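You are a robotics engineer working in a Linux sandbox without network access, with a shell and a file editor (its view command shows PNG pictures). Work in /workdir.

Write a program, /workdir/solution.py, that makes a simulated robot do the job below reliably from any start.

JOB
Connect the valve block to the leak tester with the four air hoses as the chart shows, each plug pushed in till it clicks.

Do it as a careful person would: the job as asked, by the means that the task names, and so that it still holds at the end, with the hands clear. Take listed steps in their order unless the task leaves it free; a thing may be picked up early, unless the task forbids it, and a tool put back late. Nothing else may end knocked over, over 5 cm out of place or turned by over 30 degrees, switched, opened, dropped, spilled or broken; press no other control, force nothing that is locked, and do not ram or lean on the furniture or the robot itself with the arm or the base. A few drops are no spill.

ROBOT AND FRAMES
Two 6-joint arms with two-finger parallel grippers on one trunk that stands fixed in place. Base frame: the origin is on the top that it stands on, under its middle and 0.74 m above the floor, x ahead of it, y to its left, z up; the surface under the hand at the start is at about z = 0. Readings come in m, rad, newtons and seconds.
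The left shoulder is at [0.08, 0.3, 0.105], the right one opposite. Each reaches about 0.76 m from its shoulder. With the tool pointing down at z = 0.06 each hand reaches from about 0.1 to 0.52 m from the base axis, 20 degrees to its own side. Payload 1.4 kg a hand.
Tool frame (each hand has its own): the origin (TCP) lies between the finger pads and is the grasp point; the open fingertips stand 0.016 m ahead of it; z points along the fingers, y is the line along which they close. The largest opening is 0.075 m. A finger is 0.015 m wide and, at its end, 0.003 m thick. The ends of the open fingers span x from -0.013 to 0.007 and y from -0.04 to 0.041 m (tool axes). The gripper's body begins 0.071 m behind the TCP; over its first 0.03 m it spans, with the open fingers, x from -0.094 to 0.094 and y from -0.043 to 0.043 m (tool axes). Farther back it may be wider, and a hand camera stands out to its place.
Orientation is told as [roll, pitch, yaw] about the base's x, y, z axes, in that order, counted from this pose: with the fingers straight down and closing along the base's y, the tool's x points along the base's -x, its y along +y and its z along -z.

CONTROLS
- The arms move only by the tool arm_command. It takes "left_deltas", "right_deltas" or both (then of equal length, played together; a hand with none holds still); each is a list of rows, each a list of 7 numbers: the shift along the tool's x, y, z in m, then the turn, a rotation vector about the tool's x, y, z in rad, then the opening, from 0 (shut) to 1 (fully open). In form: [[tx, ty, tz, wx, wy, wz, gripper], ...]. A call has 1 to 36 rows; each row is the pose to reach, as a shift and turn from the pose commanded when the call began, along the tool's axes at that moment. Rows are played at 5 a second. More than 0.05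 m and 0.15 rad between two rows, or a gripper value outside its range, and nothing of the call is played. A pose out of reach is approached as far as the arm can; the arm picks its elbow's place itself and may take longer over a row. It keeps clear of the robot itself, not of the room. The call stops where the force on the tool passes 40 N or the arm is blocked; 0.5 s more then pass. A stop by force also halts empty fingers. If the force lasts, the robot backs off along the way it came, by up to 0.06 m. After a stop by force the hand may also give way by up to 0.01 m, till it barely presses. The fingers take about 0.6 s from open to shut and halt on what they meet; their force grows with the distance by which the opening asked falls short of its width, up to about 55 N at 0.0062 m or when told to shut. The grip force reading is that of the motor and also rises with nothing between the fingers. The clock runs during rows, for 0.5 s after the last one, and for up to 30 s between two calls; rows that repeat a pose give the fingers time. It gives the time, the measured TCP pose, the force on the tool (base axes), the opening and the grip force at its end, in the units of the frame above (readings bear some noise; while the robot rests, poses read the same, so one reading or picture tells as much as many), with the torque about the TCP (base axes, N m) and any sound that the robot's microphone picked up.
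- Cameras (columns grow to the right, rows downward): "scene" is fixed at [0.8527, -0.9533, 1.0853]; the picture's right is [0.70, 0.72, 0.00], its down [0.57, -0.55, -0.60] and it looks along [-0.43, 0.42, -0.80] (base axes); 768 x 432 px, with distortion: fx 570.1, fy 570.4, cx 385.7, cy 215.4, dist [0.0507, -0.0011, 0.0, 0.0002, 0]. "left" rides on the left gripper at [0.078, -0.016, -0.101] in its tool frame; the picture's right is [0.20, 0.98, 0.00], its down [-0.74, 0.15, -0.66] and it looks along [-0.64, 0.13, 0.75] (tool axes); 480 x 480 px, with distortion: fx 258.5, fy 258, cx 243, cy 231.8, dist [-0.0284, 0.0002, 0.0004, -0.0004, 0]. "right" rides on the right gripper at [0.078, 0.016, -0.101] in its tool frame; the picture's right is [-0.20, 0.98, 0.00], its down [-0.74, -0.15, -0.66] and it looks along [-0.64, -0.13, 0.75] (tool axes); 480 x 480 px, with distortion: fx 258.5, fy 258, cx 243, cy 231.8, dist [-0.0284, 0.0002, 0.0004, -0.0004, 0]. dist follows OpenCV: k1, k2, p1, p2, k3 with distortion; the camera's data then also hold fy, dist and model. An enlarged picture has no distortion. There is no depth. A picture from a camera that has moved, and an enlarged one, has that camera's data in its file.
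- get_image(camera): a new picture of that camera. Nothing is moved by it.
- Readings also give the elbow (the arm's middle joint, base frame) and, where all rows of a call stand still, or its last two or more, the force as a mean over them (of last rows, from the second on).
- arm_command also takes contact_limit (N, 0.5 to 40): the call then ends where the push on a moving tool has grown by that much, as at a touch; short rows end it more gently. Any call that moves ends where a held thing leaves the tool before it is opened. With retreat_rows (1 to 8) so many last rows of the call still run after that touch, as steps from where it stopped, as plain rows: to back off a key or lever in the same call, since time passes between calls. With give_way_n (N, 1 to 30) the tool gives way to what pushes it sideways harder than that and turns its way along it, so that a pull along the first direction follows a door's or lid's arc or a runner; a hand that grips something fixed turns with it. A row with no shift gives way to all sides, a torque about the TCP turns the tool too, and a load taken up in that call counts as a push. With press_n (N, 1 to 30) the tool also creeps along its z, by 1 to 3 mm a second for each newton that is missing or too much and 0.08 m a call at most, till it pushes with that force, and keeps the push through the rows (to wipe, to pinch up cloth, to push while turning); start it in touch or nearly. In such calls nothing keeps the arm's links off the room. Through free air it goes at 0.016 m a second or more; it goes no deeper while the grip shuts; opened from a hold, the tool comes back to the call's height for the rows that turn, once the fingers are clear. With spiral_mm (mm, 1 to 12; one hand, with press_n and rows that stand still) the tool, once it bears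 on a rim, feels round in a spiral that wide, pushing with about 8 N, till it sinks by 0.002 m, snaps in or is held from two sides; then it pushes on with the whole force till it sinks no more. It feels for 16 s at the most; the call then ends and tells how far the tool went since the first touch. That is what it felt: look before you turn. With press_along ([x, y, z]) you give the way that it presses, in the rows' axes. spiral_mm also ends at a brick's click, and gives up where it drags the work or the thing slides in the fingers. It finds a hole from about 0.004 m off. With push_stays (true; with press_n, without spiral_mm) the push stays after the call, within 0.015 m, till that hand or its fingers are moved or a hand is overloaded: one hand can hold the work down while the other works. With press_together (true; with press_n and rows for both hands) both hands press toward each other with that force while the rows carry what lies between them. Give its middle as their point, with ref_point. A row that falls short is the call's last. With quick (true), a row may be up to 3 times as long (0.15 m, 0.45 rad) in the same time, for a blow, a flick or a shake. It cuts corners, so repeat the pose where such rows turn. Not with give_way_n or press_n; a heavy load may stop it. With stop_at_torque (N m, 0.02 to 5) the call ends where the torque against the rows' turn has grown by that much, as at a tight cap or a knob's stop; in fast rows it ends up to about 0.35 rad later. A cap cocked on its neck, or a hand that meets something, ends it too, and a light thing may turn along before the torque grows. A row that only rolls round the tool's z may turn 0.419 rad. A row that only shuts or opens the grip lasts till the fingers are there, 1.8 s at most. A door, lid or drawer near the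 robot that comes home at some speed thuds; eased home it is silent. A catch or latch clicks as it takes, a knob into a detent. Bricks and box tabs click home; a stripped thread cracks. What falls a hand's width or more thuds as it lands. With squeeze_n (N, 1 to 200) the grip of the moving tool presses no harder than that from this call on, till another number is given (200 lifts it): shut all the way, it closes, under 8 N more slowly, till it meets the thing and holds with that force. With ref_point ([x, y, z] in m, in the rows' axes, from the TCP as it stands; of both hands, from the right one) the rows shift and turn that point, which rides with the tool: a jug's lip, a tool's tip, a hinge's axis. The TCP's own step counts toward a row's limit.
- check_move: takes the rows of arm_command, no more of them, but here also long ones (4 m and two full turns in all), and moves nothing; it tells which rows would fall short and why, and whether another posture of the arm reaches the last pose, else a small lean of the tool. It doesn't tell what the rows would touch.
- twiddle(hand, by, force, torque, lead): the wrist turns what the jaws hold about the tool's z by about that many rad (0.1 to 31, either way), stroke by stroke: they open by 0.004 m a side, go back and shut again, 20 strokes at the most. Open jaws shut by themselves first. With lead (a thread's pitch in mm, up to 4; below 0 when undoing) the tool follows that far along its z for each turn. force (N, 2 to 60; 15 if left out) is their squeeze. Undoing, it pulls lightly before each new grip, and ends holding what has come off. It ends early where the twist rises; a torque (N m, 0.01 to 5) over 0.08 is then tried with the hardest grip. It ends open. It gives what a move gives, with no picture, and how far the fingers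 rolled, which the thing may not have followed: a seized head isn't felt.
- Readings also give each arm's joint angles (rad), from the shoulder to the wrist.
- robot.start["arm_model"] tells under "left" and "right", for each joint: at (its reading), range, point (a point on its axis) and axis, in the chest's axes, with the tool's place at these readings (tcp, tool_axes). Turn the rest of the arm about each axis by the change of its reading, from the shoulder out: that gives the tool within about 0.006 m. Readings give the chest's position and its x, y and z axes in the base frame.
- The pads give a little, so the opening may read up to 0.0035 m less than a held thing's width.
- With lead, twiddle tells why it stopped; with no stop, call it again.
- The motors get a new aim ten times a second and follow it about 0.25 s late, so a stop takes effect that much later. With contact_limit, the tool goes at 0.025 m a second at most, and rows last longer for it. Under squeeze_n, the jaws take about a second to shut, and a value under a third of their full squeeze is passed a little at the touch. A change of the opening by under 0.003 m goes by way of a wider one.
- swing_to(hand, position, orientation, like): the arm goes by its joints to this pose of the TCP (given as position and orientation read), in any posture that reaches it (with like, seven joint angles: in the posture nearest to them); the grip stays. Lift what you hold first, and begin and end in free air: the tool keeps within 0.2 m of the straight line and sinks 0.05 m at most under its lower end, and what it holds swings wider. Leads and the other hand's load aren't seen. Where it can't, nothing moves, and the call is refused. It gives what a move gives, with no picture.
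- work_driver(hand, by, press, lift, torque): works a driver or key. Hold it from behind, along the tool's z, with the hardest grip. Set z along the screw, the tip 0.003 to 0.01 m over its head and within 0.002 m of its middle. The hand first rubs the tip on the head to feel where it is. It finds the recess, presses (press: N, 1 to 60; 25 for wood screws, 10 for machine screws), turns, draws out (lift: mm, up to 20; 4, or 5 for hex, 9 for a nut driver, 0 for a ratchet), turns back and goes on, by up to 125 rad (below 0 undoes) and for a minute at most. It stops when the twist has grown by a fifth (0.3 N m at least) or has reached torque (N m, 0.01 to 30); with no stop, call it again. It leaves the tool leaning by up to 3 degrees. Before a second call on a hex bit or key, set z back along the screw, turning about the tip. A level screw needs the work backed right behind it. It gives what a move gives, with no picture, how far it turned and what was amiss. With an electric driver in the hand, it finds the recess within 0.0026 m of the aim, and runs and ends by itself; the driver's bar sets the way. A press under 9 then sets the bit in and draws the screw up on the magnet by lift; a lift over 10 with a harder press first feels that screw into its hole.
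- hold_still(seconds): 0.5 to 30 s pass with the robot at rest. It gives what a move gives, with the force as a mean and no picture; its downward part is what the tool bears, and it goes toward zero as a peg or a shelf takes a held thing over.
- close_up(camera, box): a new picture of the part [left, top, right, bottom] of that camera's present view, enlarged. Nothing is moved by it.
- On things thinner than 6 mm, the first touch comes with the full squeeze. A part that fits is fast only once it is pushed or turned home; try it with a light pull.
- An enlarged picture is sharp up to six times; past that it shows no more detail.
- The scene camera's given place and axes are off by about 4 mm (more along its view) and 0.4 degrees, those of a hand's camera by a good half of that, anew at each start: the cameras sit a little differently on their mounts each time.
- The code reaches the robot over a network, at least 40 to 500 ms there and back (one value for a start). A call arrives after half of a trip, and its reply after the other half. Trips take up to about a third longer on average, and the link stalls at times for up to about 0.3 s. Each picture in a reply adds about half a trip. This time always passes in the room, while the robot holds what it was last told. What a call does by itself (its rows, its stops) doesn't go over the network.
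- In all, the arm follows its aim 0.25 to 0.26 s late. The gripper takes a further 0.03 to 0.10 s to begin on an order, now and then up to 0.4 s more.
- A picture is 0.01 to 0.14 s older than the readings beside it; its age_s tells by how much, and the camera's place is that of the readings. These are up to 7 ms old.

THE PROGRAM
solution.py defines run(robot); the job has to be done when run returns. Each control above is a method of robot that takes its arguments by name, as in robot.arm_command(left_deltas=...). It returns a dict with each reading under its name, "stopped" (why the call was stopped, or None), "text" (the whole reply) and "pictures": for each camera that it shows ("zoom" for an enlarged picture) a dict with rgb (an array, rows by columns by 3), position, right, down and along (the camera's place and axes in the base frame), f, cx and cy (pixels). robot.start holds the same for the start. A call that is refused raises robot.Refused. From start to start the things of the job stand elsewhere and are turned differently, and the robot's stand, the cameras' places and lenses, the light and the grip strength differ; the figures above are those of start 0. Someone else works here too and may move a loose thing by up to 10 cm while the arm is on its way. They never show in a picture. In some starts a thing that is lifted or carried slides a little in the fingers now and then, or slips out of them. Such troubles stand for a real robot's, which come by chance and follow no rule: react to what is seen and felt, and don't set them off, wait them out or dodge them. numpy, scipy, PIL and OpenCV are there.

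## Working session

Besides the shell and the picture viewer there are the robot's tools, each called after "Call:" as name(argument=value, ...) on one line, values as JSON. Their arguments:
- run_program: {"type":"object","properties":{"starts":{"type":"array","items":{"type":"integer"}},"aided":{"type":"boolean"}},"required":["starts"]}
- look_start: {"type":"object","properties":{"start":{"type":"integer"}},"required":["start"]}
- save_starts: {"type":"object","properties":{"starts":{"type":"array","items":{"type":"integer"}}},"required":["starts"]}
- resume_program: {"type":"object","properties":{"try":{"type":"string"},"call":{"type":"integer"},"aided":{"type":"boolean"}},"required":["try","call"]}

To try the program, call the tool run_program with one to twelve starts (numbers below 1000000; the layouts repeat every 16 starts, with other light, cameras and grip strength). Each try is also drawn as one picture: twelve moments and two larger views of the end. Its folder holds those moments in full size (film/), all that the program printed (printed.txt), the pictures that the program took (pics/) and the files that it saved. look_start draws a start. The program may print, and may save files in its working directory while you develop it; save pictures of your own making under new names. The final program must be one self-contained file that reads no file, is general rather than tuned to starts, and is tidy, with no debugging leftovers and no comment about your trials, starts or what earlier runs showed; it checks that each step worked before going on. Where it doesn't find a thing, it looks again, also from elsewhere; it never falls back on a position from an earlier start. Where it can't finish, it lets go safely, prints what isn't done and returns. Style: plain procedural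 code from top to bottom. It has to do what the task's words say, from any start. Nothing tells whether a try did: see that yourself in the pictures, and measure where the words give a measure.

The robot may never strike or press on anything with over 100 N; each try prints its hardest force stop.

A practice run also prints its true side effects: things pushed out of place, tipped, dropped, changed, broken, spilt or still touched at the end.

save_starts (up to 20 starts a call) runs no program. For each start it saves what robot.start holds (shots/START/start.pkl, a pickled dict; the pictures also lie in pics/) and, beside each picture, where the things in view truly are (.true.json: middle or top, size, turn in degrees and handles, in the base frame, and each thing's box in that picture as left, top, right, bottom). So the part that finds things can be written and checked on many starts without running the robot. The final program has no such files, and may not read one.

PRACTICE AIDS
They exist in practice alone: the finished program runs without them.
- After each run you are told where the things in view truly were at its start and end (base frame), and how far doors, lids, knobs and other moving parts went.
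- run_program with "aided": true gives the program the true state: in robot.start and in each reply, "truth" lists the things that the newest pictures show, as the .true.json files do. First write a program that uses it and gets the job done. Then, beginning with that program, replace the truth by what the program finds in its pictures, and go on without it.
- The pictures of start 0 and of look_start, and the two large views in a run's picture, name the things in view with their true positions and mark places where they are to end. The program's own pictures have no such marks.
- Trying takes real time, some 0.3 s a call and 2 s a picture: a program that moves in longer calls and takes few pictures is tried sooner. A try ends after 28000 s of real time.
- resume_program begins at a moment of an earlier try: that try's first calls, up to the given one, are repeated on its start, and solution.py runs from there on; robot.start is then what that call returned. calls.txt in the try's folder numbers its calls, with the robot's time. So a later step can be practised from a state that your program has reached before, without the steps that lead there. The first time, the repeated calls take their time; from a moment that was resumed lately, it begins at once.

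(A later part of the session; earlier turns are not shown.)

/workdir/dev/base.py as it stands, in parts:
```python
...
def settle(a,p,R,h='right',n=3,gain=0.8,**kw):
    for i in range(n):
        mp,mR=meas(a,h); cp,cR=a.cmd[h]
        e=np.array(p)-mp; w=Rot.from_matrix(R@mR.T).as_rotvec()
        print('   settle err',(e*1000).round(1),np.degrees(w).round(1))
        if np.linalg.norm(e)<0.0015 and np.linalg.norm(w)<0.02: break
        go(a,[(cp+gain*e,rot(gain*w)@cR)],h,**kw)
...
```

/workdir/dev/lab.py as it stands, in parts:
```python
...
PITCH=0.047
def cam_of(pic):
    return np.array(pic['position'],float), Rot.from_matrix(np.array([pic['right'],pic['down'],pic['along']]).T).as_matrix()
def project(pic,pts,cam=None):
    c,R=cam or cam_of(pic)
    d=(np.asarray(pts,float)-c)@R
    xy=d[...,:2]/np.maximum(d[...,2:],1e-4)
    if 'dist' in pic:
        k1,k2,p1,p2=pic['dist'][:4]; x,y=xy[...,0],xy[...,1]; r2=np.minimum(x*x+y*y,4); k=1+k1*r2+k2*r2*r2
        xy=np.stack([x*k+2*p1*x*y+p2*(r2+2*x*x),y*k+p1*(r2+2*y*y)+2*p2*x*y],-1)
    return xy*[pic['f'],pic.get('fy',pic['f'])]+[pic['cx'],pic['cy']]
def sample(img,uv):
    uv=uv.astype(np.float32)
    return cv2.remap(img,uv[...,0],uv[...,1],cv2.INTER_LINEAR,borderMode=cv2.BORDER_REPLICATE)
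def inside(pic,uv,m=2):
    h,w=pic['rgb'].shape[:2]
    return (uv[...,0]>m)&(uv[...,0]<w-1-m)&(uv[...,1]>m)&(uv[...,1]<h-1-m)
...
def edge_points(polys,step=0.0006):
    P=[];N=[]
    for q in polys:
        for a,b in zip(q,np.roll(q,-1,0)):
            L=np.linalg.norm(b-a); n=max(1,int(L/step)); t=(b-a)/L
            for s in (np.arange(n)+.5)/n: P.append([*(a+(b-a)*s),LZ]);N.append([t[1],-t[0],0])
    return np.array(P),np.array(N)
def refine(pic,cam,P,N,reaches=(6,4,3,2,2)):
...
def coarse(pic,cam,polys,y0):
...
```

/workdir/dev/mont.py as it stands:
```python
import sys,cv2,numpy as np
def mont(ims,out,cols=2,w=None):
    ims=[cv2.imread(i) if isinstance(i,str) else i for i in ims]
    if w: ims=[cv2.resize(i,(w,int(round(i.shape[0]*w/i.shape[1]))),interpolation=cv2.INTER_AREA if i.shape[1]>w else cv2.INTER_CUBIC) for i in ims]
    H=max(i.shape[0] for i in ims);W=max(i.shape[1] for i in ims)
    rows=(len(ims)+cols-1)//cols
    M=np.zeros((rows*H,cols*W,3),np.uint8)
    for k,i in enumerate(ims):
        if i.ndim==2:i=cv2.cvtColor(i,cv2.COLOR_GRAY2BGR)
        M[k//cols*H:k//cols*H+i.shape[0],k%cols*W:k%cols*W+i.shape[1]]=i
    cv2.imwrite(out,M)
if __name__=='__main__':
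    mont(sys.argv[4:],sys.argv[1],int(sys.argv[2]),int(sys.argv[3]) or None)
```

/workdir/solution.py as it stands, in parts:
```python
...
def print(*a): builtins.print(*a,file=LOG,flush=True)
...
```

```bash
cd /workdir
cat > dev/p1_geom.py <<'EOF'
"""Connect the valve block to the leak tester with four air hoses, as the chart shows."""
import itertools

import cv2
import numpy as np
from scipy.optimize import least_squares
from scipy.spatial.transform import Rotation

# ---------------------------------------------------------------- geometry

UP = np.array([0.0, 0.0, 1.0])
TOOL_DOWN = np.diag([-1.0, 1.0, -1.0])

PORT_STEP = 0.047       # between the ports of a unit; the gap between the units is twice that
PORT_HEIGHT = 0.0435
PORT_NAMES = ["FILL", "VENT", "CLAMP", "LIFT", "1", "2", "3", "4"]
PORT_PLACES = PORT_STEP * np.array([-4, -3, -2, -1, 1, 2, 3, 4])


def unit(v):
    return np.asarray(v, float) / max(np.linalg.norm(v), 1e-12)


def turn(vector):
    """Rotation matrix of a rotation vector."""
    return cv2.Rodrigues(np.asarray(vector, float))[0]


def turn_of(matrix):
    """Rotation vector of a rotation matrix."""
    return Rotation.from_matrix(matrix).as_rotvec()


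def wrap(angle):
    return (angle + np.pi) % (2 * np.pi) - np.pi


def level(heading):
    return np.array([np.cos(heading), np.sin(heading), 0.0])


def tool_axes(heading, pitch=0.0, roll=0.0):
    """Tool over a level line: camera side toward heading, fingers pitched that way, then rolled about the line."""
    return turn(UP * (heading - np.pi)) @ turn([roll, 0, 0]) @ turn([0, pitch, 0]) @ TOOL_DOWN


# ---------------------------------------------------------------- arm model

JOINTS = [0, 1, 3, 4, 5, 6]
LIMIT_MARGIN = 0.06
STRAIGHTEST_ELBOW = 0.6


def arm_model(start, hand):
    given = start["arm_model"][hand]
    chest = np.array(start["chest position"])
    low, high = np.array(given["range"])[JOINTS].T
    low, high = low + LIMIT_MARGIN, high - LIMIT_MARGIN
    low[2] = STRAIGHTEST_ELBOW
    return {"at": np.array(given["at"])[JOINTS], "low": low, "high": high,
            "points": np.array(given["point"])[JOINTS] + chest,
            "axes": np.array([unit(given["axis"][j]) for j in JOINTS]),
            "tcp": np.array(given["tcp"]) + chest,
            "tool": Rotation.from_matrix(np.array(given["tool_axes"]).T).as_matrix()}


def forward(arm, q):
    """TCP, tool axes, and a point on and the axis of each joint."""
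    R, shift, points, axes = np.eye(3), np.zeros(3), [], []
    for point, axis, angle in zip(arm["points"], arm["axes"], q - arm["at"]):
        points.append(R @ point + shift)
        axes.append(R @ axis)
        step = turn(axis * angle)
        shift = shift + R @ (point - step @ point)
        R = R @ step
    return R @ arm["tcp"] + shift, R @ arm["tool"], np.array(points), np.array(axes)


def inverse(arm, position, R, seed=None):
    """Joints for a pose, and by how much they miss it (m, rad). At a limit the orientation yields first."""
    if seed is None:
        out = position - arm["points"][0]
        seed = [np.arctan2(out[1], out[0]) * arm["axes"][0][2], 0.7, 1.4, 0.9, 1.57, 0.0]
    q = np.clip(seed, arm["low"], arm["high"])
    weight = np.array([1, 1, 1, 0.025, 0.025, 0.025])
    for _ in range(40):
        tcp, tool, points, axes = forward(arm, q)
        error = np.r_[position - tcp, turn_of(R @ tool.T)]
        J = np.vstack([np.cross(axes, tcp - points).T, axes.T]) * weight[:, None]
        free = np.ones(6)
        for _ in range(3):
            Jf = J * free
            step = np.linalg.solve(Jf.T @ Jf + 2e-5 * np.eye(6), Jf.T @ (error * weight))
            held = ((q <= arm["low"]) & (step < 0)) | ((q >= arm["high"]) & (step > 0))
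            if not held.any():
                break
            free[held] = 0
        if np.abs(step).max() < 1e-4:
            break
        q = np.clip(q + step * min(1, 0.4 / np.abs(step).max()), arm["low"], arm["high"])
    return q, np.linalg.norm(error[:3]), np.linalg.norm(error[3:])


def equipment_boxes(origin):
    """Boxes (low corner, high corner) of both units; origin is the middle of the port row."""
    valve, tester = -2.5 * PORT_STEP, 2.5 * PORT_STEP
    boxes = [([-0.11, valve - 0.103, -0.05], [0.0, tester + 0.103, 0.039]),
             ([-0.11, valve - 0.09, 0.0], [-0.03, valve + 0.09, 0.09]),
             ([-0.11, tester - 0.02, 0.0], [-0.09, tester + 0.02, 0.209]),
             ([-0.11, tester - 0.023, 0.158], [-0.036, tester + 0.023, 0.209])]
    return [(origin + low, origin + high) for low, high in boxes]


def arm_spheres(arm, q, opening):
    """Centres and radii of spheres that cover the arm; the first four are the fingertips."""
    tcp, tool, points, axes = forward(arm, q)
    half = opening / 2
    hand = [[x, side * (half + 0.001), 0.014, 0.003] for x in (0.004, -0.003) for side in (-1, 1)]
    for side in (-1, 1):
        hand += [[0.0, side * (half + 0.004), -0.005, 0.007], [0.0, side * (half + 0.007), -0.02, 0.008],
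                 [-0.028, side * (half + 0.006), -0.022, 0.008]]
        hand += [[x, side * (half + 0.019), z, 0.011] for x, z in
                 ((-0.004, -0.042), (-0.004, -0.062), (-0.045, -0.05), (-0.085, -0.065))]
        hand += [[x, side * 0.03, -0.088, 0.016] for x in (-0.008, -0.045, -0.08)]
    hand += [[0.078, side * 0.016, -0.101, 0.019] for side in (-1, 1)]
    hand += [[0.04, 0, -0.118, 0.018], [-0.044, 0, -0.13, 0.035]]
    hand = np.array(hand)
    links = [[*(points[1] + (points[2] - points[1]) * s), 0.058] for s in np.linspace(0.2, 1, 9)]
    links += [[*(points[2] + (points[3] - points[2]) * s), 0.05] for s in np.linspace(0.15, 1, 7)]
    links += [[*(points[4] + axes[4] * s), 0.04] for s in (-0.04, 0.0, 0.03)]
    links = np.array(links)
    return np.vstack([tcp + hand[:, :3] @ tool.T, links[:, :3]]), np.r_[hand[:, 3], links[:, 3]]


def clearance(arm, q, opening, boxes):
    """Least distance of the arm from the boxes and, fingers aside, from the bench."""
    centres, radii = arm_spheres(arm, q, opening)
    least = np.min((centres[:, 2] - radii)[radii > 0.01])
    for low, high in boxes:
        outside = np.maximum(np.maximum(low - centres, centres - high), 0)
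        least = min(least, np.min(np.linalg.norm(outside, axis=1) - radii))
    return least

EOF
cat > dev/p2_motion.py <<'EOF'

# ---------------------------------------------------------------- motion

FULL_OPENING = 0.075
JOINT_PLAY = np.array([0.008, 0.024, 0.015, 0.018, 0.016, 0.020])   # how far friction lets each joint trail


def make_bot(robot):
    start = robot.start
    hands = ("left", "right")
    bot = {"robot": robot, "reading": start, "boxes": [],
           "arm": {hand: arm_model(start, hand) for hand in hands},
           "opening": {hand: FULL_OPENING for hand in hands}}
    bot["aim"] = {hand: measured(bot, hand) for hand in hands}
    return bot


def measured(bot, hand):
    reading = bot["reading"]
    R = Rotation.from_euler("xyz", reading[hand + "_orientation"]).as_matrix() @ TOOL_DOWN
    return np.array(reading[hand + "_position"]), R


def joints(bot, hand):
    return np.array(bot["reading"][hand + "_joint angles"])[JOINTS]


def aim_joints(bot, hand):
    arm = bot["arm"][hand]
    wide = dict(arm, low=arm["low"] - LIMIT_MARGIN, high=arm["high"] + LIMIT_MARGIN)
    return inverse(wide, *bot["aim"][hand], seed=joints(bot, hand))[0]


def play(bot, hand, poses, opening=None, **options):
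    """Command the poses, one a row. Returns whether all of them were played."""
    if opening is not None:
        bot["opening"][hand] = opening
    grip = float(np.clip(bot["opening"][hand] / FULL_OPENING, 0, 1))
    for first in range(0, len(poses), 36):
        part = poses[first:first + 36]
        origin, axes = bot["aim"][hand]
        rows = [[*(axes.T @ (p - origin)).tolist(), *turn_of(axes.T @ R).tolist(), grip] for p, R in part]
        reply = bot["robot"].arm_command(**{hand + "_deltas": rows}, **options)
        bot["reading"] = reply
        if reply["stopped"] or "out of reach" in reply["text"] or "press_n" in options:
            bot["aim"][hand] = measured(bot, hand)
            return False
        bot["aim"][hand] = part[-1]
    return True


def joint_route(arm, q, pose, waypoints, step=0.04):
    """Joint angles along straight lines from pose through the waypoints."""
    route = []
    p0, R0 = pose
    for p1, R1 in waypoints:
        spin = turn_of(R1 @ R0.T)
        count = int(max(1, np.ceil(np.linalg.norm(p1 - p0) / step), np.ceil(np.linalg.norm(spin) / 0.13)))
        for s in np.arange(1, count + 1) / count:
            q = inverse(arm, p0 + (p1 - p0) * s, turn(spin * s) @ R0, seed=q)[0]
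            route.append(q)
        p0, R0 = p1, R1
    return route


def play_joints(bot, hand, route, opening=None, **options):
    """Go through the joint angles, in rows short enough to be accepted."""
    arm = bot["arm"][hand]
    q0, (p0, R0) = aim_joints(bot, hand), bot["aim"][hand]
    poses = []
    for q1 in route:
        p1, R1 = forward(arm, q1)[:2]
        count = int(np.ceil(max(np.linalg.norm(p1 - p0) / 0.044, np.linalg.norm(turn_of(R1 @ R0.T)) / 0.135, 1e-6)))
        poses += [forward(arm, q0 + (q1 - q0) * s)[:2] for s in np.arange(1, count + 1) / count]
        q0, p0, R0 = q1, p1, R1
    return play(bot, hand, poses, opening, **options)


def move(bot, hand, waypoints, opening=None, step=0.04, **options):
    route = joint_route(bot["arm"][hand], aim_joints(bot, hand), bot["aim"][hand], waypoints, step)
    return play_joints(bot, hand, route, opening, **options)


def set_opening(bot, hand, opening, **options):
    play(bot, hand, [bot["aim"][hand]], opening, **options)
    return bot["reading"][hand + "_opening"]


def nudge(bot, hand, position, R, steps=1, **options):
    """Short move to a pose as it is read, with each joint led by its friction play."""
    arm = bot["arm"][hand]
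    now, aim = joints(bot, hand), aim_joints(bot, hand)
    here, axes = measured(bot, hand)
    model_here, model_axes = forward(arm, now)[:2]
    change = inverse(arm, position + model_here - here, R @ axes.T @ model_axes, seed=now)[0] - now
    lead = np.where(np.abs(change) > 0.002, np.sign(change) * JOINT_PLAY, aim - now)
    route = [now + lead + change * s for s in np.arange(1, steps + 1) / steps]
    return play_joints(bot, hand, route, **options)

EOF
cat > dev/dbg.py <<'EOF'

import builtins, pickle, time
LOG=open('log.txt','w')
def log(*a): builtins.print(*a,file=LOG,flush=True)
_play=play
def play(bot,hand,poses,opening=None,**options):
    t=time.time(); ok=_play(bot,hand,poses,opening,**options); r=bot['reading']
    p,R=measured(bot,hand); cp,cR=poses[-1]
    extra=[l for l in r['text'].split('\n') if not l.startswith(('left_','right_','chest','clock','right joints','left joints'))]
    log('  t=%.1f (%.0fs) %s n=%d'%(r['clock'],time.time()-t,hand[0],len(poses)),'at',p.round(4),'err',((p-cp)*1000).round(1),np.degrees(turn_of(R@cR.T)).round(1),'F',r[hand+'_force'],'op',r[hand+'_opening'],r[hand+'_grasp_force'],options or '',extra or '')
    return ok
NSNAP=[0]
def keep(bot,name,r):
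    p=list(r['pictures'].values())[0]; NSNAP[0]+=1; name='%03d_%s'%(NSNAP[0],name)
    q=dict(p); q.pop('rgb')
    pickle.dump(dict(pic=q,read={k:v for k,v in bot['reading'].items() if k not in('pictures','arm_model')},truth=r.get('truth')),open(name+'.pkl','wb'))
    cv2.imwrite(name+'.png',p['rgb'][:,:,::-1]); return p
def snap(bot,name,cam='right',box=None):
    return keep(bot,name,bot['robot'].get_image(camera=cam) if box is None else bot['robot'].close_up(camera=cam,box=[float(b) for b in box]))
EOF
python3 - <<'EOF'
import pickle,numpy as np
s=open('/workdir/dev/lab.py').read()
P=pickle.load(open('/workdir/dev/polys.pkl','rb'))
s+="\nPOLYS={k:[np.array(q) for q in v] for k,v in %r.items()}\n"%{k:[np.round(q,5).tolist() for q in v] for k,v in P.items()}
open('/workdir/dev/lab_emb.py','w').write(s)
EOF
cat > dev/e5.py <<'EOF'
def label_cam(bot,k,name):
    pic=snap(bot,name); u='valve' if k<4 else 'tester'
    O=np.array([0.31,-0.29+(-2.5 if k<4 else 2.5)*PITCH,0.0435])
    c,R=cam_of(pic); s,cam=coarse(pic,(c-O,R),POLYS[u],np.clip(c[1]-O[1]-0.015,-0.08,0.08))
    cam,fr,med,dil=refine(pic,cam,*edge_points(POLYS[u]),(8,6,4,3,2,2))
    log('label %.2f %.2f'%(s,fr),((cam[0]+O-c)*1000).round(1),np.degrees(turn_of(cam[1]@R.T)).round(2))
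    return cam[0]+O,cam[1],c,R
def run(robot):
    bot=make_bot(robot); h='right'
    T=[t for t in robot.start['truth'] if t['name']=='blue hose plug']; c=np.array(min(T,key=lambda t:t['centre'][1])['centre'])
    G=tool_axes(np.radians(-90),np.radians(5)); g=c+[0,0.005,0.009]
    p,R=measured(bot,h)
    move(bot,h,[(np.array([0.32,-0.58,0.13]),tool_axes(np.pi+.3,0)),(g+[0,0,0.05],G)],0.04)
    snap(bot,'hover'); snap(bot,'hoverz',box=[180,100,340,260])
    nudge(bot,h,g+[0,0,0.015],G); log('res',measured(bot,h)[0]-g-[0,0,0.015])
    snap(bot,'low'); snap(bot,'lowz',box=[180,130,340,290])
    nudge(bot,h,g-[0,0,0.012],G,steps=4,contact_limit=4)
    snap(bot,'down')
    set_opening(bot,h,0)
    snap(bot,'shut'); snap(bot,'shutz',box=[205,170,295,260])
    G=tool_axes(np.pi,np.radians(5)); port=np.array([0.31,-0.29-4*0.047,0.0435])
    p,R=measured(bot,h)
    move(bot,h,[(p+[0,0,0.06],R),(port+[0.08,0,0.035],G),(port+[0.055,0,0.01],G)])
    snap(bot,'heldz',box=[205,170,295,260])
    p,R=measured(bot,h); tip_tool=np.array([0.029*np.cos(.087)-0.008*np.sin(.087),0,0.008+0.029*np.sin(.087)])
    for gap in (0.018,0.010,0.005):
        ct,Rt,cr,Rr=label_cam(bot,0,'label'); p,R=measured(bot,h)
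        E=Rt@Rr.T; tip=ct+E@(p+R@tip_tool-cr); axis=E@R@np.array([np.cos(.087),0,np.sin(.087)])
        log('tip-port',((tip-port)*1000).round(1),'axis',axis.round(3))
        w=np.cross(axis,[-1,0,0]); Q=turn(w)
        nudge(bot,h,p+(port+[gap,0,0]-tip)+(tip-(ct+E@(p-cr)))-Q@(tip-(ct+E@(p-cr))),Q@R)
    ct,Rt,cr,Rr=label_cam(bot,0,'label'); p,R=measured(bot,h)
    E=Rt@Rr.T; tip=ct+E@(p+R@tip_tool-cr); log('tip-port',((tip-port)*1000).round(1)); snap(bot,'heldz',box=[205,170,295,260])
    log([t for t in snap_truth(bot) if t['name']=='blue hose plug'])
    d=bot['aim'][h][1].T@np.array([-1.,0,0])
    play(bot,h,[bot['aim'][h]]*3,press_n=20,spiral_mm=4,press_along=d.tolist())
    ct,Rt,cr,Rr=label_cam(bot,0,'label'); p,R=measured(bot,h)
    E=Rt@Rr.T; tip=ct+E@(p+R@tip_tool-cr); log('tip-port',((tip-port)*1000).round(1)); snap(bot,'heldz',box=[205,170,295,260])
    log([t for t in snap_truth(bot) if t['name']=='blue hose plug'])
    set_opening(bot,h,0.03); p,R=measured(bot,h)
    move(bot,h,[(p+[0.01,0,0.04],R),(np.array([0.42,-0.25,0.15]),R)])
    s=robot.start['pictures']['scene']; u,v=project(s,port); snap(bot,'in','scene',[u-64,v-36,u+64,v+36])
def snap_truth(bot): return bot['robot'].get_image(camera='right')['truth']
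EOF
cd dev; cat p1_geom.py p2_motion.py dbg.py lab_emb.py e5.py > ../solution.py
```

```text
(no output)
```

Call:
run_program(starts=[0], aided=true)

```text
start 0: the program ran to its end; ended at 42 s after 29 calls; force stops 0; side effects: none; picture: runs/007_start0/film.png
truly, at the start (base frame, m): blue air hose middle [0.467, -0.223, 0.004]; blue hose plug middle [0.424, -0.528, 0.008], turned 178.0 degrees; blue hose plug middle [0.462, 0.086, 0.008], turned -157.0 degrees; red air hose middle [0.433, -0.186, 0.005]; red hose plug middle [0.512, -0.483, 0.008], turned 41.0 degrees; red hose plug middle [0.392, 0.119, 0.008], turned -171.0 degrees; yellow air hose middle [0.335, -0.406, 0.004]; yellow hose plug middle [0.319, -0.715, 0.008], turned -179.0 degrees; yellow hose plug middle [0.35, -0.096, 0.008], turned -180.0 degrees; green air hose middle [0.529, -0.272, 0.004]; green hose plug middle [0.52, -0.582, 0.008], turned -165.0 degrees; green hose plug middle [0.535, 0.038, 0.008], turned -164.0 degrees; hose chart middle [0.072, -0.74, 0.133], turned 83.0 degrees
truly, at the end (base frame, m): blue air hose middle [0.463, -0.253, 0.004]; blue hose plug middle [0.34, -0.502, 0.008], turned 150.0 degrees; blue hose plug middle [0.462, 0.05, 0.008], turned -157.0 degrees; red air hose middle [0.446, -0.186, 0.005]; red hose plug middle [0.513, -0.487, 0.008], turned 7.0 degrees; red hose plug middle [0.392, 0.119, 0.008], turned -173.0 degrees; yellow air hose middle [0.335, -0.406, 0.004]; yellow hose plug middle [0.319, -0.715, 0.008], turned -176.0 degrees; yellow hose plug middle [0.35, -0.096, 0.008], turned -176.0 degrees; green air hose middle [0.529, -0.272, 0.004]; green hose plug middle [0.52, -0.582, 0.008], turned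 -167.0 degrees; green hose plug middle [0.535, 0.038, 0.008], turned -164.0 degrees
```

```bash
cd /workdir; R=$(ls -d runs/*|tail -1); cat $R/log.txt; ls $R/*.png | xargs -n1 basename | xargs; python3 dev/mont.py view/a.png 3 500 $R/*lowz.png $R/*shutz.png $R/*heldz.png $R/*in.png
```

```text
  t=3.6 (2s) r n=14 at [ 0.4214 -0.5224  0.0653] err [-2.6  0.6 -1.7] [ 1.3  0.5 -2.6] F [3.4, -0.9, 0.7] op 0.0402 0.0  
  t=5.0 (1s) r n=2 at [ 0.4204 -0.5215  0.0295] err [-3.  0. 10.] [ 0.9 -0.6 -1.4] F [0.2, 0.2, 1.1] op 0.0402 0.1  
res [-0.0036  0.0015 -0.0025]
  t=7.2 (1s) r n=4 at [ 0.4211 -0.5237  0.0167] err [-0.1 -3.  23.4] [-0.4 -0.3  0.3] F [0.5, 1.0, 2.8] op 0.0402 0.2 {'contact_limit': 4} ["stopped in row 4 (right hand): the force on the tool changed by as much as was asked; the commanded pose now lies on the row's line, as far along as the tool got"]
  t=8.4 (2s) r n=1 at [ 0.4213 -0.5228  0.0168] err [0.2 0.9 0.1] [-0.1  0.2 -0. ] F [0.2, -1.2, 1.0] op 0.014 55.2  
  t=12.5 (9s) r n=16 at [ 0.3566 -0.4717  0.0432] err [ -8.4   6.3 -10.3] [2.3 4.9 1.1] F [3.3, -2.2, -1.5] op 0.0139 55.1  
label 0.77 0.93 [-5.9 10.2  0.2] [ 0.09 -0.82 -3.78]
tip-port [12.2 14.5 -5.2] axis [-0.996  0.045  0.072]
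  t=14.0 (4s) r n=1 at [ 0.3598 -0.4826  0.0458] err [-0.3  2.8 -6.4] [ 0.2  2.2 -1.4] F [2.8, -1.9, -0.8] op 0.0139 55.2  
label 0.78 0.94 [-5.3 10.2  0.5] [-0.04 -0.36 -4.03]
tip-port [15.4  1.8 -4. ] axis [-0.999  0.021  0.024]
  t=15.7 (4s) r n=1 at [ 0.3527 -0.4802  0.0479] err [-2.8  4.8 -6.4] [ 0.9  2.7 -0.8] F [4.2, -1.7, 0.4] op 0.0139 54.4  
label 0.77 0.96 [-5.6 10.2  1.4] [ 0.03 -0.36 -3.98]
tip-port [ 8.2  3.9 -1.4] axis [-1.     0.003  0.012]
  t=17.2 (4s) r n=1 at [ 0.3479 -0.4805  0.0459] err [-2.8  4.7 -6.9] [ 0.6  2.5 -0.8] F [3.5, -1.7, 0.4] op 0.0139 55.5  
label 0.78 0.95 [-6.  10.1  1. ] [-0.03 -0.5  -3.92]
tip-port [ 3.5  3.6 -3.7]
[{'name': 'blue hose plug', 'centre': [0.349, -0.48, 0.035], 'size': [0.015, 0.015, 0.048], 'yaw': 85.0, 'tilt': 90, 'foot_top_z': [0.027, 0.043]}, {'name': 'blue hose plug', 'centre': [0.46, 0.058, 0.008], 'size': [0.015, 0.015, 0.048], 'yaw': -1.0, 'tilt': 90, 'foot_top_z': [0.0, 0.015]}]
  t=37.7 (46s) r n=3 at [ 0.332  -0.4811  0.0533] err [-18.7   4.1   0.5] [ -0.8 -12.1   2.2] F [11.3, -3.4, 9.5] op 0.0139 54.6 {'press_n': 20, 'spiral_mm': 4, 'press_along': [0.9945134841679926, 0.08169160314085266, 0.06534073602521898]} ['the right tool went since the first touch: [-0.0021, -0.0022, 0.0074]']
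label 0.64 0.45 [-6.7  9.3 -3.9] [ 0.83 -4.26 -3.15]
tip-port [-3.7  0.8 -3.4]
[{'name': 'blue hose plug', 'centre': [0.338, -0.483, 0.046], 'size': [0.015, 0.015, 0.048], 'yaw': 11.0, 'tilt': 75, 'foot_top_z': [0.032, 0.059]}, {'name': 'blue hose plug', 'centre': [0.464, 0.048, 0.008], 'size': [0.015, 0.015, 0.048], 'yaw': 7.0, 'tilt': 90, 'foot_top_z': [-0.001, 0.017]}]
  t=39.5 (2s) r n=1 at [ 0.3249 -0.4808  0.0503] err [-7.1  0.3 -3. ] [-0.5  1.7 -1.6] F [8.9, -2.7, 4.8] op 0.0298 0.0  
  t=41.7 (2s) r n=8 at [ 0.392  -0.2552  0.1291] err [-28.   -5.2 -20.9] [ 3.  11.2 -0.7] F [-4.1, 0.0, -2.5] op 0.03 0.1  ['right hand out of reach, approached as far as the arm can: row 8 (row 8: joint 4 at its end (1 is at the shoulder); short by 0.012 m and 0.0 rad)']
001_hover.png 002_hoverz.png 003_low.png 004_lowz.png 005_down.png 006_shut.png 007_shutz.png 008_heldz.png 009_label.png 010_label.png 011_label.png 012_label.png 013_heldz.png 014_label.png 015_heldz.png 016_in.png film.png
```

View /workdir/view/a.png

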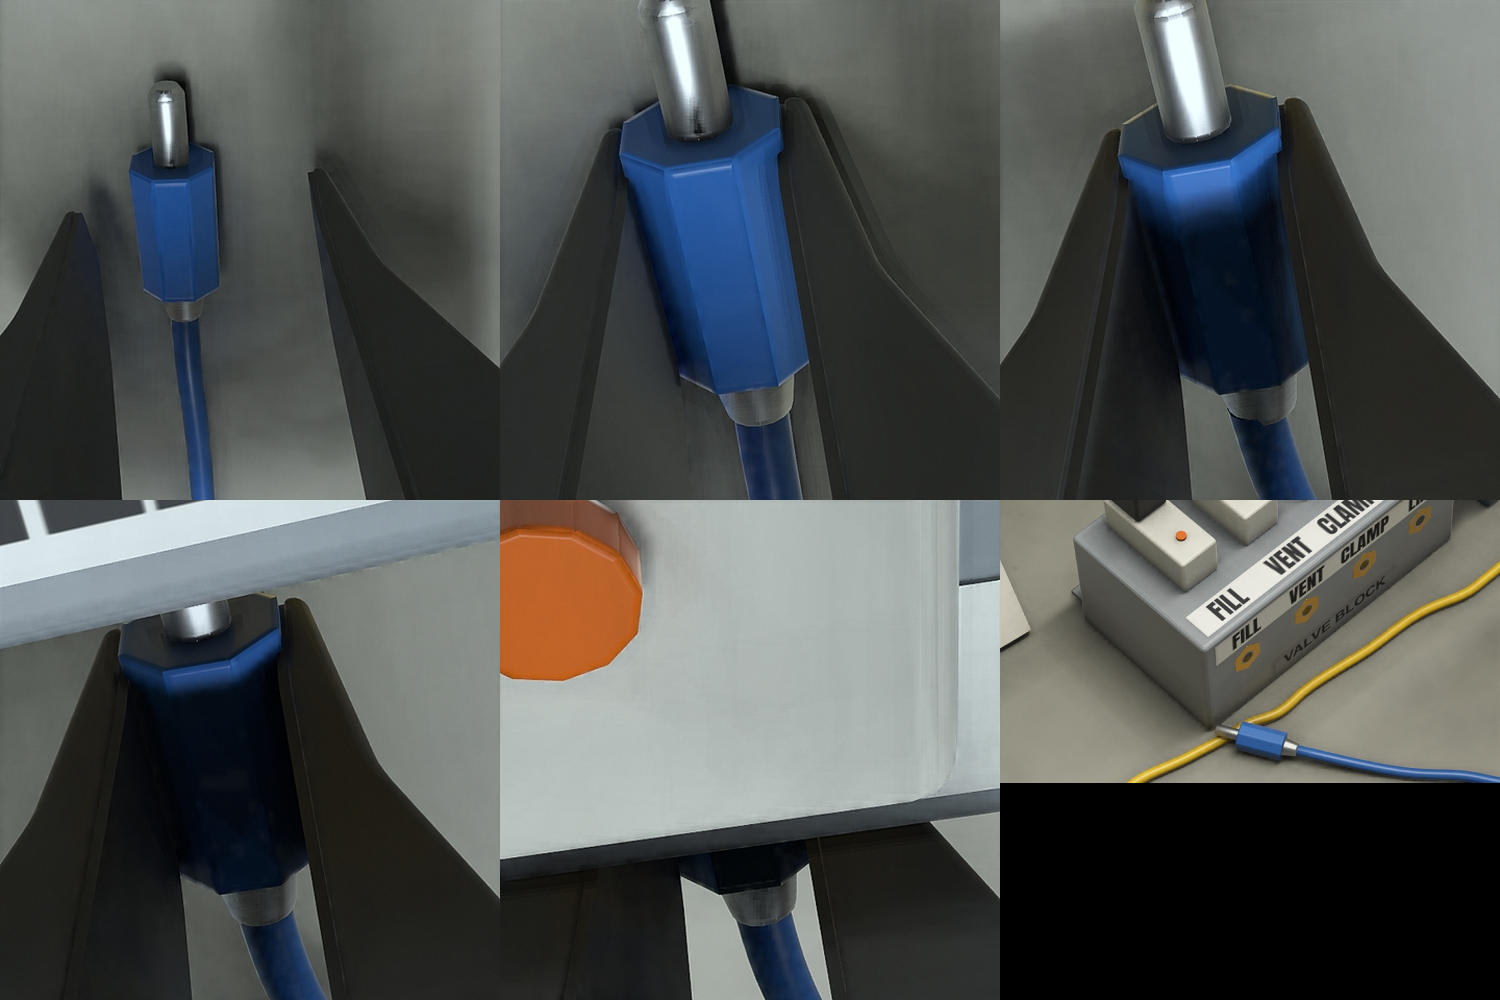

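```bash
cd /workdir
cat > dev/e6.py <<'EOF'
def swing(bot,h,p,R):
    t=bot['reading']['clock']
    r=bot['robot'].swing_to(hand=h,position=[float(v) for v in p],orientation=Rotation.from_matrix(R@TOOL_DOWN).as_euler('xyz').tolist(),like=bot['reading'][h+'_joint angles'])
    bot['reading']=r; bot['aim'][h]=(np.array(p,float),R); log('swing',r['clock']-t,[l for l in r['text'].split('\n') if not l.startswith(('left_','right_','chest','clock'))],measured(bot,h)[0]-p)
def run(robot):
    bot=make_bot(robot); h='right'; arm=bot['arm'][h]
    swing(bot,h,*measured(bot,h))
    G=tool_axes(np.pi,0); rec=[]
    def note(tag):
        r=bot['reading']; rec.append((tag,aim_joints(bot,h),joints(bot,h),r['right_force'],r['right_torque'],r.get('right_mean force')))
    move(bot,h,[(np.array([0.37,-0.41,0.07]),G),(np.array([0.33,-0.41,0.05]),G)],0.0); note('free')
    for x in (0.32,0.31,0.30,0.28,0.26,0.24):
        move(bot,h,[(np.array([x,-0.41,0.05]),G)]*3); note('push'); snap(bot,'push')
    move(bot,h,[(np.array([0.36,-0.41,0.05]),G)]); note('free')
    swing(bot,h,[0.365,-0.41,0.05],G); note('free')
    move(bot,h,[(np.array([0.365,-0.46,0.05]),G)]); note('free')
    for z in (0.02,0.0,-0.015,-0.03):
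        move(bot,h,[(np.array([0.375,-0.46,z]),G)]*3); note('down')
    move(bot,h,[(np.array([0.375,-0.49,-0.03]),G)]*3); note('side')
    move(bot,h,[(np.array([0.375,-0.44,-0.03]),G)]*3); note('side')
    move(bot,h,[(np.array([0.375,-0.46,0.06]),G)]); note('free')
    pickle.dump((arm,rec),open('rec.pkl','wb'))
EOF
cd dev; cat p1_geom.py p2_motion.py dbg.py lab_emb.py e6.py > ../solution.py
```

```text
(no output)
```

Call:
run_program(starts=[5])

```text
start 5: the program ran to its end; ended at 22 s after 24 calls; force stops 1, the hardest at 40 N; side effects: none; picture: runs/008_start5/film.png
truly, at the start (base frame, m): blue air hose middle [0.35, -0.232, 0.004]; blue hose plug middle [0.341, -0.542, 0.008], turned -178.0 degrees; blue hose plug middle [0.361, 0.078, 0.008], turned -176.0 degrees; red air hose middle [0.58, -0.381, 0.004]; red hose plug middle [0.589, -0.691, 0.008], turned -177.0 degrees; red hose plug middle [0.573, -0.071, 0.008], turned -176.0 degrees; yellow air hose middle [0.391, -0.301, 0.004]; yellow hose plug middle [0.35, -0.608, 0.008], turned 176.0 degrees; yellow hose plug middle [0.431, 0.007, 0.008], turned 176.0 degrees; green air hose middle [0.479, -0.324, 0.004]; green hose plug middle [0.466, -0.633, 0.008], turned -178.0 degrees; green hose plug middle [0.492, -0.014, 0.008], turned -177.0 degrees
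truly, at the end (base frame, m): blue air hose middle [0.35, -0.232, 0.004]; blue hose plug middle [0.341, -0.542, 0.008], turned -178.0 degrees; blue hose plug middle [0.361, 0.078, 0.008], turned -176.0 degrees; red air hose middle [0.58, -0.381, 0.004]; red hose plug middle [0.589, -0.691, 0.008], turned -177.0 degrees; red hose plug middle [0.573, -0.071, 0.008], turned -176.0 degrees; yellow air hose middle [0.391, -0.301, 0.004]; yellow hose plug middle [0.35, -0.608, 0.008], turned 176.0 degrees; yellow hose plug middle [0.431, 0.007, 0.008], turned 176.0 degrees; green air hose middle [0.479, -0.324, 0.004]; green hose plug middle [0.466, -0.633, 0.008], turned -178.0 degrees; green hose plug middle [0.492, -0.014, 0.008], turned -177.0 degrees; hose chart middle [0.104, -0.722, 0.133], turned 75.0 degrees
```

```bash
cd /workdir; R=$(ls -d runs/*|tail -1); cut -c1-220 $R/log.txt; python3 - <<EOF
import pickle,sys
sys.path.insert(0,'dev')
from p1_geom import *
arm,rec=pickle.load(open('$R/rec.pkl','rb'))
D=[];T=[]
for tag,qc,q,F,M,mF in rec:
    tcp,tool,pts,ax=forward(arm,q); J=np.vstack([np.cross(ax,tcp-pts).T,ax.T])
    tau=-J.T@np.r_[mF or F,M]; D.append(qc-q);T.append(tau)
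    print(tag,((qc-q)*1000).round(),tau.round(2))
D=np.array(D);T=np.array(T)
for j in range(6): print(j,np.polyfit(D[:,j],T[:,j],1).round(2))
EOF
```

```text
swing 0.8 [] [0.     0.0003 0.    ]
  t=2.6 (1s) r n=6 at [ 0.3268 -0.4055  0.048 ] err [-3.2  4.5 -2. ] [ 0.9  1.8 -0.7] F [3.5, 0.1, -0.1] op 0.0 36.3  
  t=3.8 (1s) r n=3 at [ 0.3222 -0.4067  0.0468] err [ 2.2  3.3 -3.2] [ 0.5  0.6 -0.4] F [3.1, -1.0, 0.0] op 0.0 36.5  
  t=5.1 (1s) r n=3 at [ 0.3224 -0.4071  0.0469] err [12.4  2.9 -3.1] [ 0.1 -1.6  0. ] F [5.6, 1.1, 0.3] op 0.0 36.4  
  t=6.4 (1s) r n=3 at [ 0.323  -0.4071  0.0472] err [23.   2.9 -2.8] [ 0.2 -4.   0.3] F [7.0, 1.8, 0.5] op 0.0 35.7  
  t=7.7 (1s) r n=3 at [ 0.324  -0.4097  0.0548] err [44.   0.3  4.8] [-0.5 -9.1  0.9] F [13.4, 2.8, 5.3] op 0.0 36.4  
  t=8.9 (1s) r n=3 at [ 0.3231 -0.4124  0.0635] err [63.1 -2.4 13.5] [ -1.3 -14.2   1.3] F [15.7, 4.2, 8.9] op 0.0 36.5  
  t=10.2 (1s) r n=3 at [ 0.3227 -0.4139  0.0672] err [82.7 -3.9 17.2] [ -1.  -19.    1.6] F [15.0, 4.6, 6.6] op 0.0 36.8  
  t=11.6 (1s) r n=3 at [ 0.3614 -0.4117  0.0507] err [ 1.4 -1.7  0.7] [ 0.2 -2.   1. ] F [-2.6, 0.9, -0.8] op 0.0 36.5  
swing 0.8000000000000007 [] [-0.0031  0.      0.0005]
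  t=13.3 (1s) r n=2 at [ 0.3649 -0.4585  0.052 ] err [-0.1  1.5  2. ] [-0.1 -1.  -1.4] F [-3.2, 0.9, -0.9] op 0.0 36.0  
  t=14.5 (1s) r n=3 at [ 0.3756 -0.4623  0.0278] err [ 0.6 -2.3  7.8] [-0.  -1.  -0.5] F [0.3, -0.8, 1.1] op 0.0 36.2  
  t=15.7 (1s) r n=3 at [ 0.3753 -0.4592  0.0168] err [ 0.3  0.8 16.8] [ 0.8 -0.9 -0.6] F [-0.1, -0.3, 0.5] op 0.0 0.0  ['stops so far: 1, the hardest at 40 N', 'stopped in row 3 (right hand): the force on the tool passed
  t=16.8 (1s) r n=3 at [ 0.3759 -0.4587  0.0156] err [ 0.9  1.3 30.6] [-0.1 -1.4 -0.2] F [2.1, 0.6, 17.0] op 0.0 0.2  ['stops so far: 1, the hardest at 40 N']
  t=18.0 (1s) r n=3 at [ 0.3757 -0.4593  0.0147] err [ 0.7  0.7 44.7] [-0.8 -1.4 -0. ] F [2.4, -0.3, 24.4] op 0.0 0.0  ['stops so far: 1, the hardest at 40 N']
  t=19.2 (1s) r n=3 at [ 0.3748 -0.4624  0.0148] err [-0.2 27.6 44.8] [ 2.6 -1.5 -1.1] F [-2.1, 7.3, 22.7] op 0.0 0.1  ['stops so far: 1, the hardest at 40 N']
  t=20.6 (1s) r n=4 at [ 0.3754 -0.4548  0.0136] err [  0.4 -14.8  43.6] [-3.6 -0.9  3.1] F [5.1, -3.4, 23.9] op 0.0004 1.1  ['stops so far: 1, the hardest at 40 N']
  t=21.8 (1s) r n=3 at [ 0.3771 -0.4641  0.0508] err [ 2.1 -4.1 -9.2] [-2.  -0.3  0.4] F [-0.4, 0.9, -0.5] op 0.0001 0.0  ['stops so far: 1, the hardest at 40 N']
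free [ -4. -19.  10. -26.   5. -17.] [-0.38  0.16  1.    0.79  0.27 -0.02]
push [ -7. -18.   9.  -2.   5. -14.] [-0.25  0.36  1.2   0.8   0.17 -0.03]
push [-15. -18.  14.  30.  11. -15.] [-0.8   0.16  1.46  1.1   0.33 -0.04]
push [-20. -19.  22.  61.  28. -16.] [-1.27  0.23  1.94  1.46  0.57 -0.07]
push [-27.  -5.  42. 115.  49. -17.] [-1.84  0.51  3.34  1.55  0.53 -0.12]
push [-36.  14.  54. 169.  75. -22.] [-2.54  1.54  5.06  2.2   0.94 -0.13]
push [-41.  15.  63. 232. 121. -32.] [-2.95  2.01  5.39  3.04  1.49 -0.23]
free [  9.  24. -25.  32.  14.  26.] [-0.03 -0.41 -1.02 -0.66  0.01  0.01]
free [  7.  19. -22.  11.  11.  13.] [-0.04 -0.33 -0.97 -0.63  0.04 -0.01]
free [  2.  19. -16.  13.   7. -21.] [ 0.27 -0.45 -1.14 -0.75  0.02 -0.08]
down [ 9. 18.  8. -9.  7.  0.] [ 0.06  0.25  0.12 -0.08 -0.06  0.04]
down [ 0.  1.  0.  1. -0. -2.] [-0.05  1.62  1.21  0.    0.   -0.  ]
down [  0.  61.  37. -76.   9.  -4.] [-0.48  5.53  3.93 -0.15 -0.04 -0.01]
down [  -4.   90.   54. -115.   -2.   -4.] [-0.56  7.56  5.07 -0.84 -0.15  0.05]
side [ -37.  110.   15. -122.   53.  -55.] [-2.18  6.93  2.9  -2.07  0.86 -0.48]
side [   8.   83.   62. -104.  -50.   62.] [-0.15  6.99  5.45 -0.73 -0.56  0.64]
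free [ -5.  -2. -35.  55. -29.   0.] [-0.21 -0.19 -0.3  -0.14  0.11 -0.05]
0 [56.78 -0.25]
1 [63.79  0.5 ]
2 [72.37  0.79]
3 [11.44  0.11]
4 [11.69  0.05]
5 [7.73 0.02]
```

```bash
cd /workdir
cat > dev/plug.py <<'EOF'
from lab import *
from p1_geom import unit,turn,turn_of,TOOL_DOWN
import pickle
def load(f):
    d=pickle.load(open(f[:-4]+'.pkl','rb'))
    if 'rgb' not in d['pic']: d['pic']['rgb']=cv2.imread(f[:-4]+'.png')[:,:,::-1].copy()
    return d
def tool_of(d,h='right'):
    return np.array(d['read'][h+'_position']),Rot.from_euler('xyz',d['read'][h+'_orientation']).as_matrix()@TOOL_DOWN
EOF
cat > dev/t7.py <<'EOF'
import sys;sys.path.insert(0,'/workdir/dev')
from plug import *
from scipy.optimize import least_squares
import glob
a=load(glob.glob('runs/007_start0/*shutz.png')[0]); b=load(glob.glob('runs/007_start0/*lowz.png')[0]); print(a['pic']['rgb'].shape)
k=a['pic']['rgb'].shape[0]/500
def vert(i,x,r=0.0075/np.cos(np.pi/8)):
    an=np.pi/8+i*np.pi/4; return np.array([x,r*np.sin(an),-r*np.cos(an)])
# i=0: top right(+y), 1: right upper, 2: right lower, 3: bottom right, 4: bottom left, 5: left lower,6: left upper,7: top left
A={(0,0):(736,159),(7,0):(668,168),(6,0):(621,154),(5,0):(623,124),(1,0):(780,127),(2,0):(778,96),(3,0):(731,86),(0,1):(779,386),(7,1):(717,393),(6,1):(679,375)}
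B={(0,0):(186,181),(7,0):(152,182),(6,0):(130,171),(5,0):(134,155),(1,0):(213,168),(2,0):(214,152),(3,0):(192,143),(0,1):(197,300),(7,1):(165,301),(6,1):(143,289),(1,1):(218,287)}
def res(x):
    r=[]
    for d,O,off,y in((a,A,500,x[:6]),(b,B,0,x[6:12])):
        p,R=tool_of(d)
        for (i,e),uv in O.items():
            X=p+R@(y[:3]+turn(y[3:])@vert(i,-e*x[12])); r+=list(project(d['pic'],X)-((np.array(uv)-[off,0]+.5)*k-.5))
    return r
x=least_squares(res,[.01,0,.008,0,0,0,.01,0,.02,0,0,0,.028]); print(x.x.round(4),np.abs(x.fun).max())
y=x.x[6:12];p,R=tool_of(b)
for L in (0.010,0.012,0.014):print(L,[((project(b['pic'],p+R@(y[:3]+turn(y[3:])@np.array([L,s,0]))))/k).round() for s in(-.003,.003)])
for L in (0.006,0.008):print(-L,[((project(b['pic'],p+R@(y[:3]+turn(y[3:])@np.array([-L-x.x[12],0,-0.0035]))))/k).round()])
EOF
python3 dev/t7.py
```

```text
(480, 480, 3)
[ 0.0069  0.0009  0.0151  0.0295 -0.0906  0.0221  0.0081 -0.0062  0.0288
 -0.0275 -0.051   0.142   0.0262] 2.429000678379282
0.01 [array([151., 110.]), array([185., 109.])]
0.012 [array([150., 100.]), array([184.,  98.])]
0.014 [array([149.,  88.]), array([183.,  87.])]
-0.006 [array([183., 313.])]
-0.008 [array([184., 320.])]
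```

```bash
cd /workdir; cat >> dev/plug.py <<'EOF'
PLUG_FLATS,PLUG_BODY,PLUG_TIP,TIP_RADIUS=0.014,0.0245,0.015,0.003
ANG=np.pi/8+np.arange(8)*np.pi/4
CORNERS=PLUG_FLATS/2/np.cos(np.pi/8)*np.stack([0*ANG,np.sin(ANG),-np.cos(ANG)],-1)
def plug_edges(eye,bare):
    """points and tangents on the edges seen from eye (plug frame)"""
    P=[];T=[]
    def line(a,b):
        n=max(2,int(np.linalg.norm(b-a)/0.0008))
        for s in (np.arange(n)+.5)/n: P.append(a+(b-a)*s);T.append(unit(b-a))
    back=np.array([-1.,0,0]); side=unit(np.cross(back,eye))
    seen=[unit(CORNERS[i-1]+CORNERS[i])@(eye-CORNERS[i])>0.1*np.linalg.norm(eye) for i in range(8)]
    for i in range(8):
        a,b=CORNERS[i-1],CORNERS[i]; far=(a+b)@eye<0 and abs((a+b)@side)/2<TIP_RADIUS+0.001
        if not far: line(a+(b-a)*.1,b-(b-a)*.1)
        if seen[i]: line(a+(b-a)*.1+back*PLUG_BODY,b-(b-a)*.1+back*PLUG_BODY)
        if seen[i] and seen[(i+1)%8]: line(b+back*0.001,b+back*0.012)
        elif (seen[i] or seen[(i+1)%8]) and bare>0.002: line(b+back*0.001,b+back*min(bare,0.012))
    for s in(-1,1): line(s*side*TIP_RADIUS-back*0.002,s*side*TIP_RADIUS-back*0.011)
    return np.array(P),np.array(T)
def lifted(pic,blur):
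    return cv2.GaussianBlur(np.sqrt(pic['rgb'].astype(np.float32)+4),(0,0),blur)
def normals(pic,X,T):
    uv=project(pic,X); t=project(pic,X+1e-4*T)-uv; t/=np.linalg.norm(t,axis=-1,keepdims=True)
    return uv,np.stack([t[...,1],-t[...,0]],-1)
def fit_held(pic,tcp,R,verbose=False):
    eye=R.T@(pic['position']-tcp)
    P,T=plug_edges(eye-[0.015,0,0.008],0.004)
    img=lifted(pic,2.5); cands=[]
    g=np.mgrid[0.004:0.026:0.0007,-0.002:0.0021:0.001,-0.001:0.0161:0.0007].reshape(3,-1).T
    Ps,Ts=P[::2],T[::2]
    for pitch in np.arange(-0.4,0.41,0.1):
        B=R@turn([0,pitch,0]); X=tcp+(g@R.T)[:,None]+Ps@B.T
        uv=project(pic,X); _,n=normals(pic,X[len(X)//2],Ts@B.T)
        s=np.minimum(np.linalg.norm(sample(img,uv+2*n)-sample(img,uv-2*n),axis=-1),1.5).mean(1)
        k=np.argmax(s); cands.append((s[k],tcp+R@g[k],B))
    out=[]
    img=lifted(pic,1.2)
    for s,F,B in sorted(cands,key=lambda c:-c[0])[:3]:
        for reach in (8,6,4,3,3):
            X=F+P@B.T; uv,n=normals(pic,X,T@B.T)
            st=np.arange(-reach-2,reach+2.1,0.5); prof=sample(img,uv[:,None]+st[None,:,None]*n[:,None])
            d=np.linalg.norm(prof[:,4:]-prof[:,:-4],axis=-1); st=st[2:-2]
            k=np.argmax(d*(1-0.4*(st/reach)**2),1); i=np.arange(len(k)); top=d[i,k]
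            w=np.maximum(d-0.7*top[:,None],0)*(np.abs(st[None]-st[k][:,None])<=2); off=(w*st).sum(1)/(w.sum(1)+1e-9)
            good=np.clip((top-0.15)/0.5,0,1)*inside(pic,uv,reach+2)
            J=[((project(pic,X+1e-5*v)-uv)*n).sum(1)/1e-5 for v in R.T]+[((project(pic,X+1e-4*np.cross(v,X-F))-uv)*n).sum(1)/1e-4 for v in B.T]
            J=np.array(J).T; w=good.copy(); tilt=turn_of(R.T@B); prior=np.diag([1e4,1e4,1e4,1e3,10,3e4])
            for _ in range(5):
                x=np.linalg.solve((J.T*w)@J+prior,(J.T*w)@off-prior@np.r_[0,0,0,tilt*[1,0,1]]); r=off-J@x; w=good/(1+(r/(0.3*reach))**2)
            F=F+R@x[:3]; B=B@turn(x[3:])
        out.append((np.mean(good*(np.abs(r)<1.5)),F,B,s))
    if verbose:
        for q,F,B,s in out: print('   %.2f %.2f'%(q,s),(R.T@(F-tcp)*1000).round(1),np.degrees(turn_of(R.T@B)).round(1))
    return max(out,key=lambda o:o[0]),P
EOF
cat > dev/t8.py <<'EOF'
import sys,glob,time;sys.path.insert(0,'/workdir/dev')
from plug import *
from mont import mont
ims=[]
for f in sys.argv[1:]:
    d=load(f);t=time.time();(q,F,B,s),P=fit_held(d['pic'],*tool_of(d),True);print(f,time.time()-t)
    im=(255*(d['pic']['rgb'][:,:,::-1]/255.)**0.7).astype(np.uint8).copy()
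    for u in project(d['pic'],F+P@B.T): cv2.circle(im,tuple(np.round(u).astype(int)),1,(0,0,255),-1)
    ims.append(im)
mont(ims,'view/a.png',3)
EOF
python3 dev/t8.py runs/007_start0/007_shutz.png runs/007_start0/008_heldz.png runs/007_start0/013_heldz.png
```

```text
   0.78 1.02 [12.4  2.   6.6] [-0.4 -5.6  0.7]
   0.80 0.94 [12.7  2.2  5.6] [-0.9 -2.2  0.6]
   0.42 0.91 [11.6  1.7  9.5] [ -0.7 -15.2  -0.1]
runs/007_start0/007_shutz.png 1.0377652645111084
   0.74 1.06 [ 9.  -0.6  6.5] [-0.2 -5.9 -0.2]
   0.72 0.97 [10.5 -0.3  4.2] [ 0.6 -7.6  0. ]
   0.74 0.97 [ 9.1 -0.6  6.5] [-0.3 -5.9 -0.2]
runs/007_start0/008_heldz.png 0.4481773376464844
   0.44 0.80 [13.6  1.4  3.2] [-0.3  3.6  0.5]
   0.40 0.75 [11.4  0.8  8.2] [-0.7 -5.3 -0.2]
   0.45 0.72 [13.6  1.4  3.1] [-0.3  3.6  0.5]
runs/007_start0/013_heldz.png 0.5377228260040283
```

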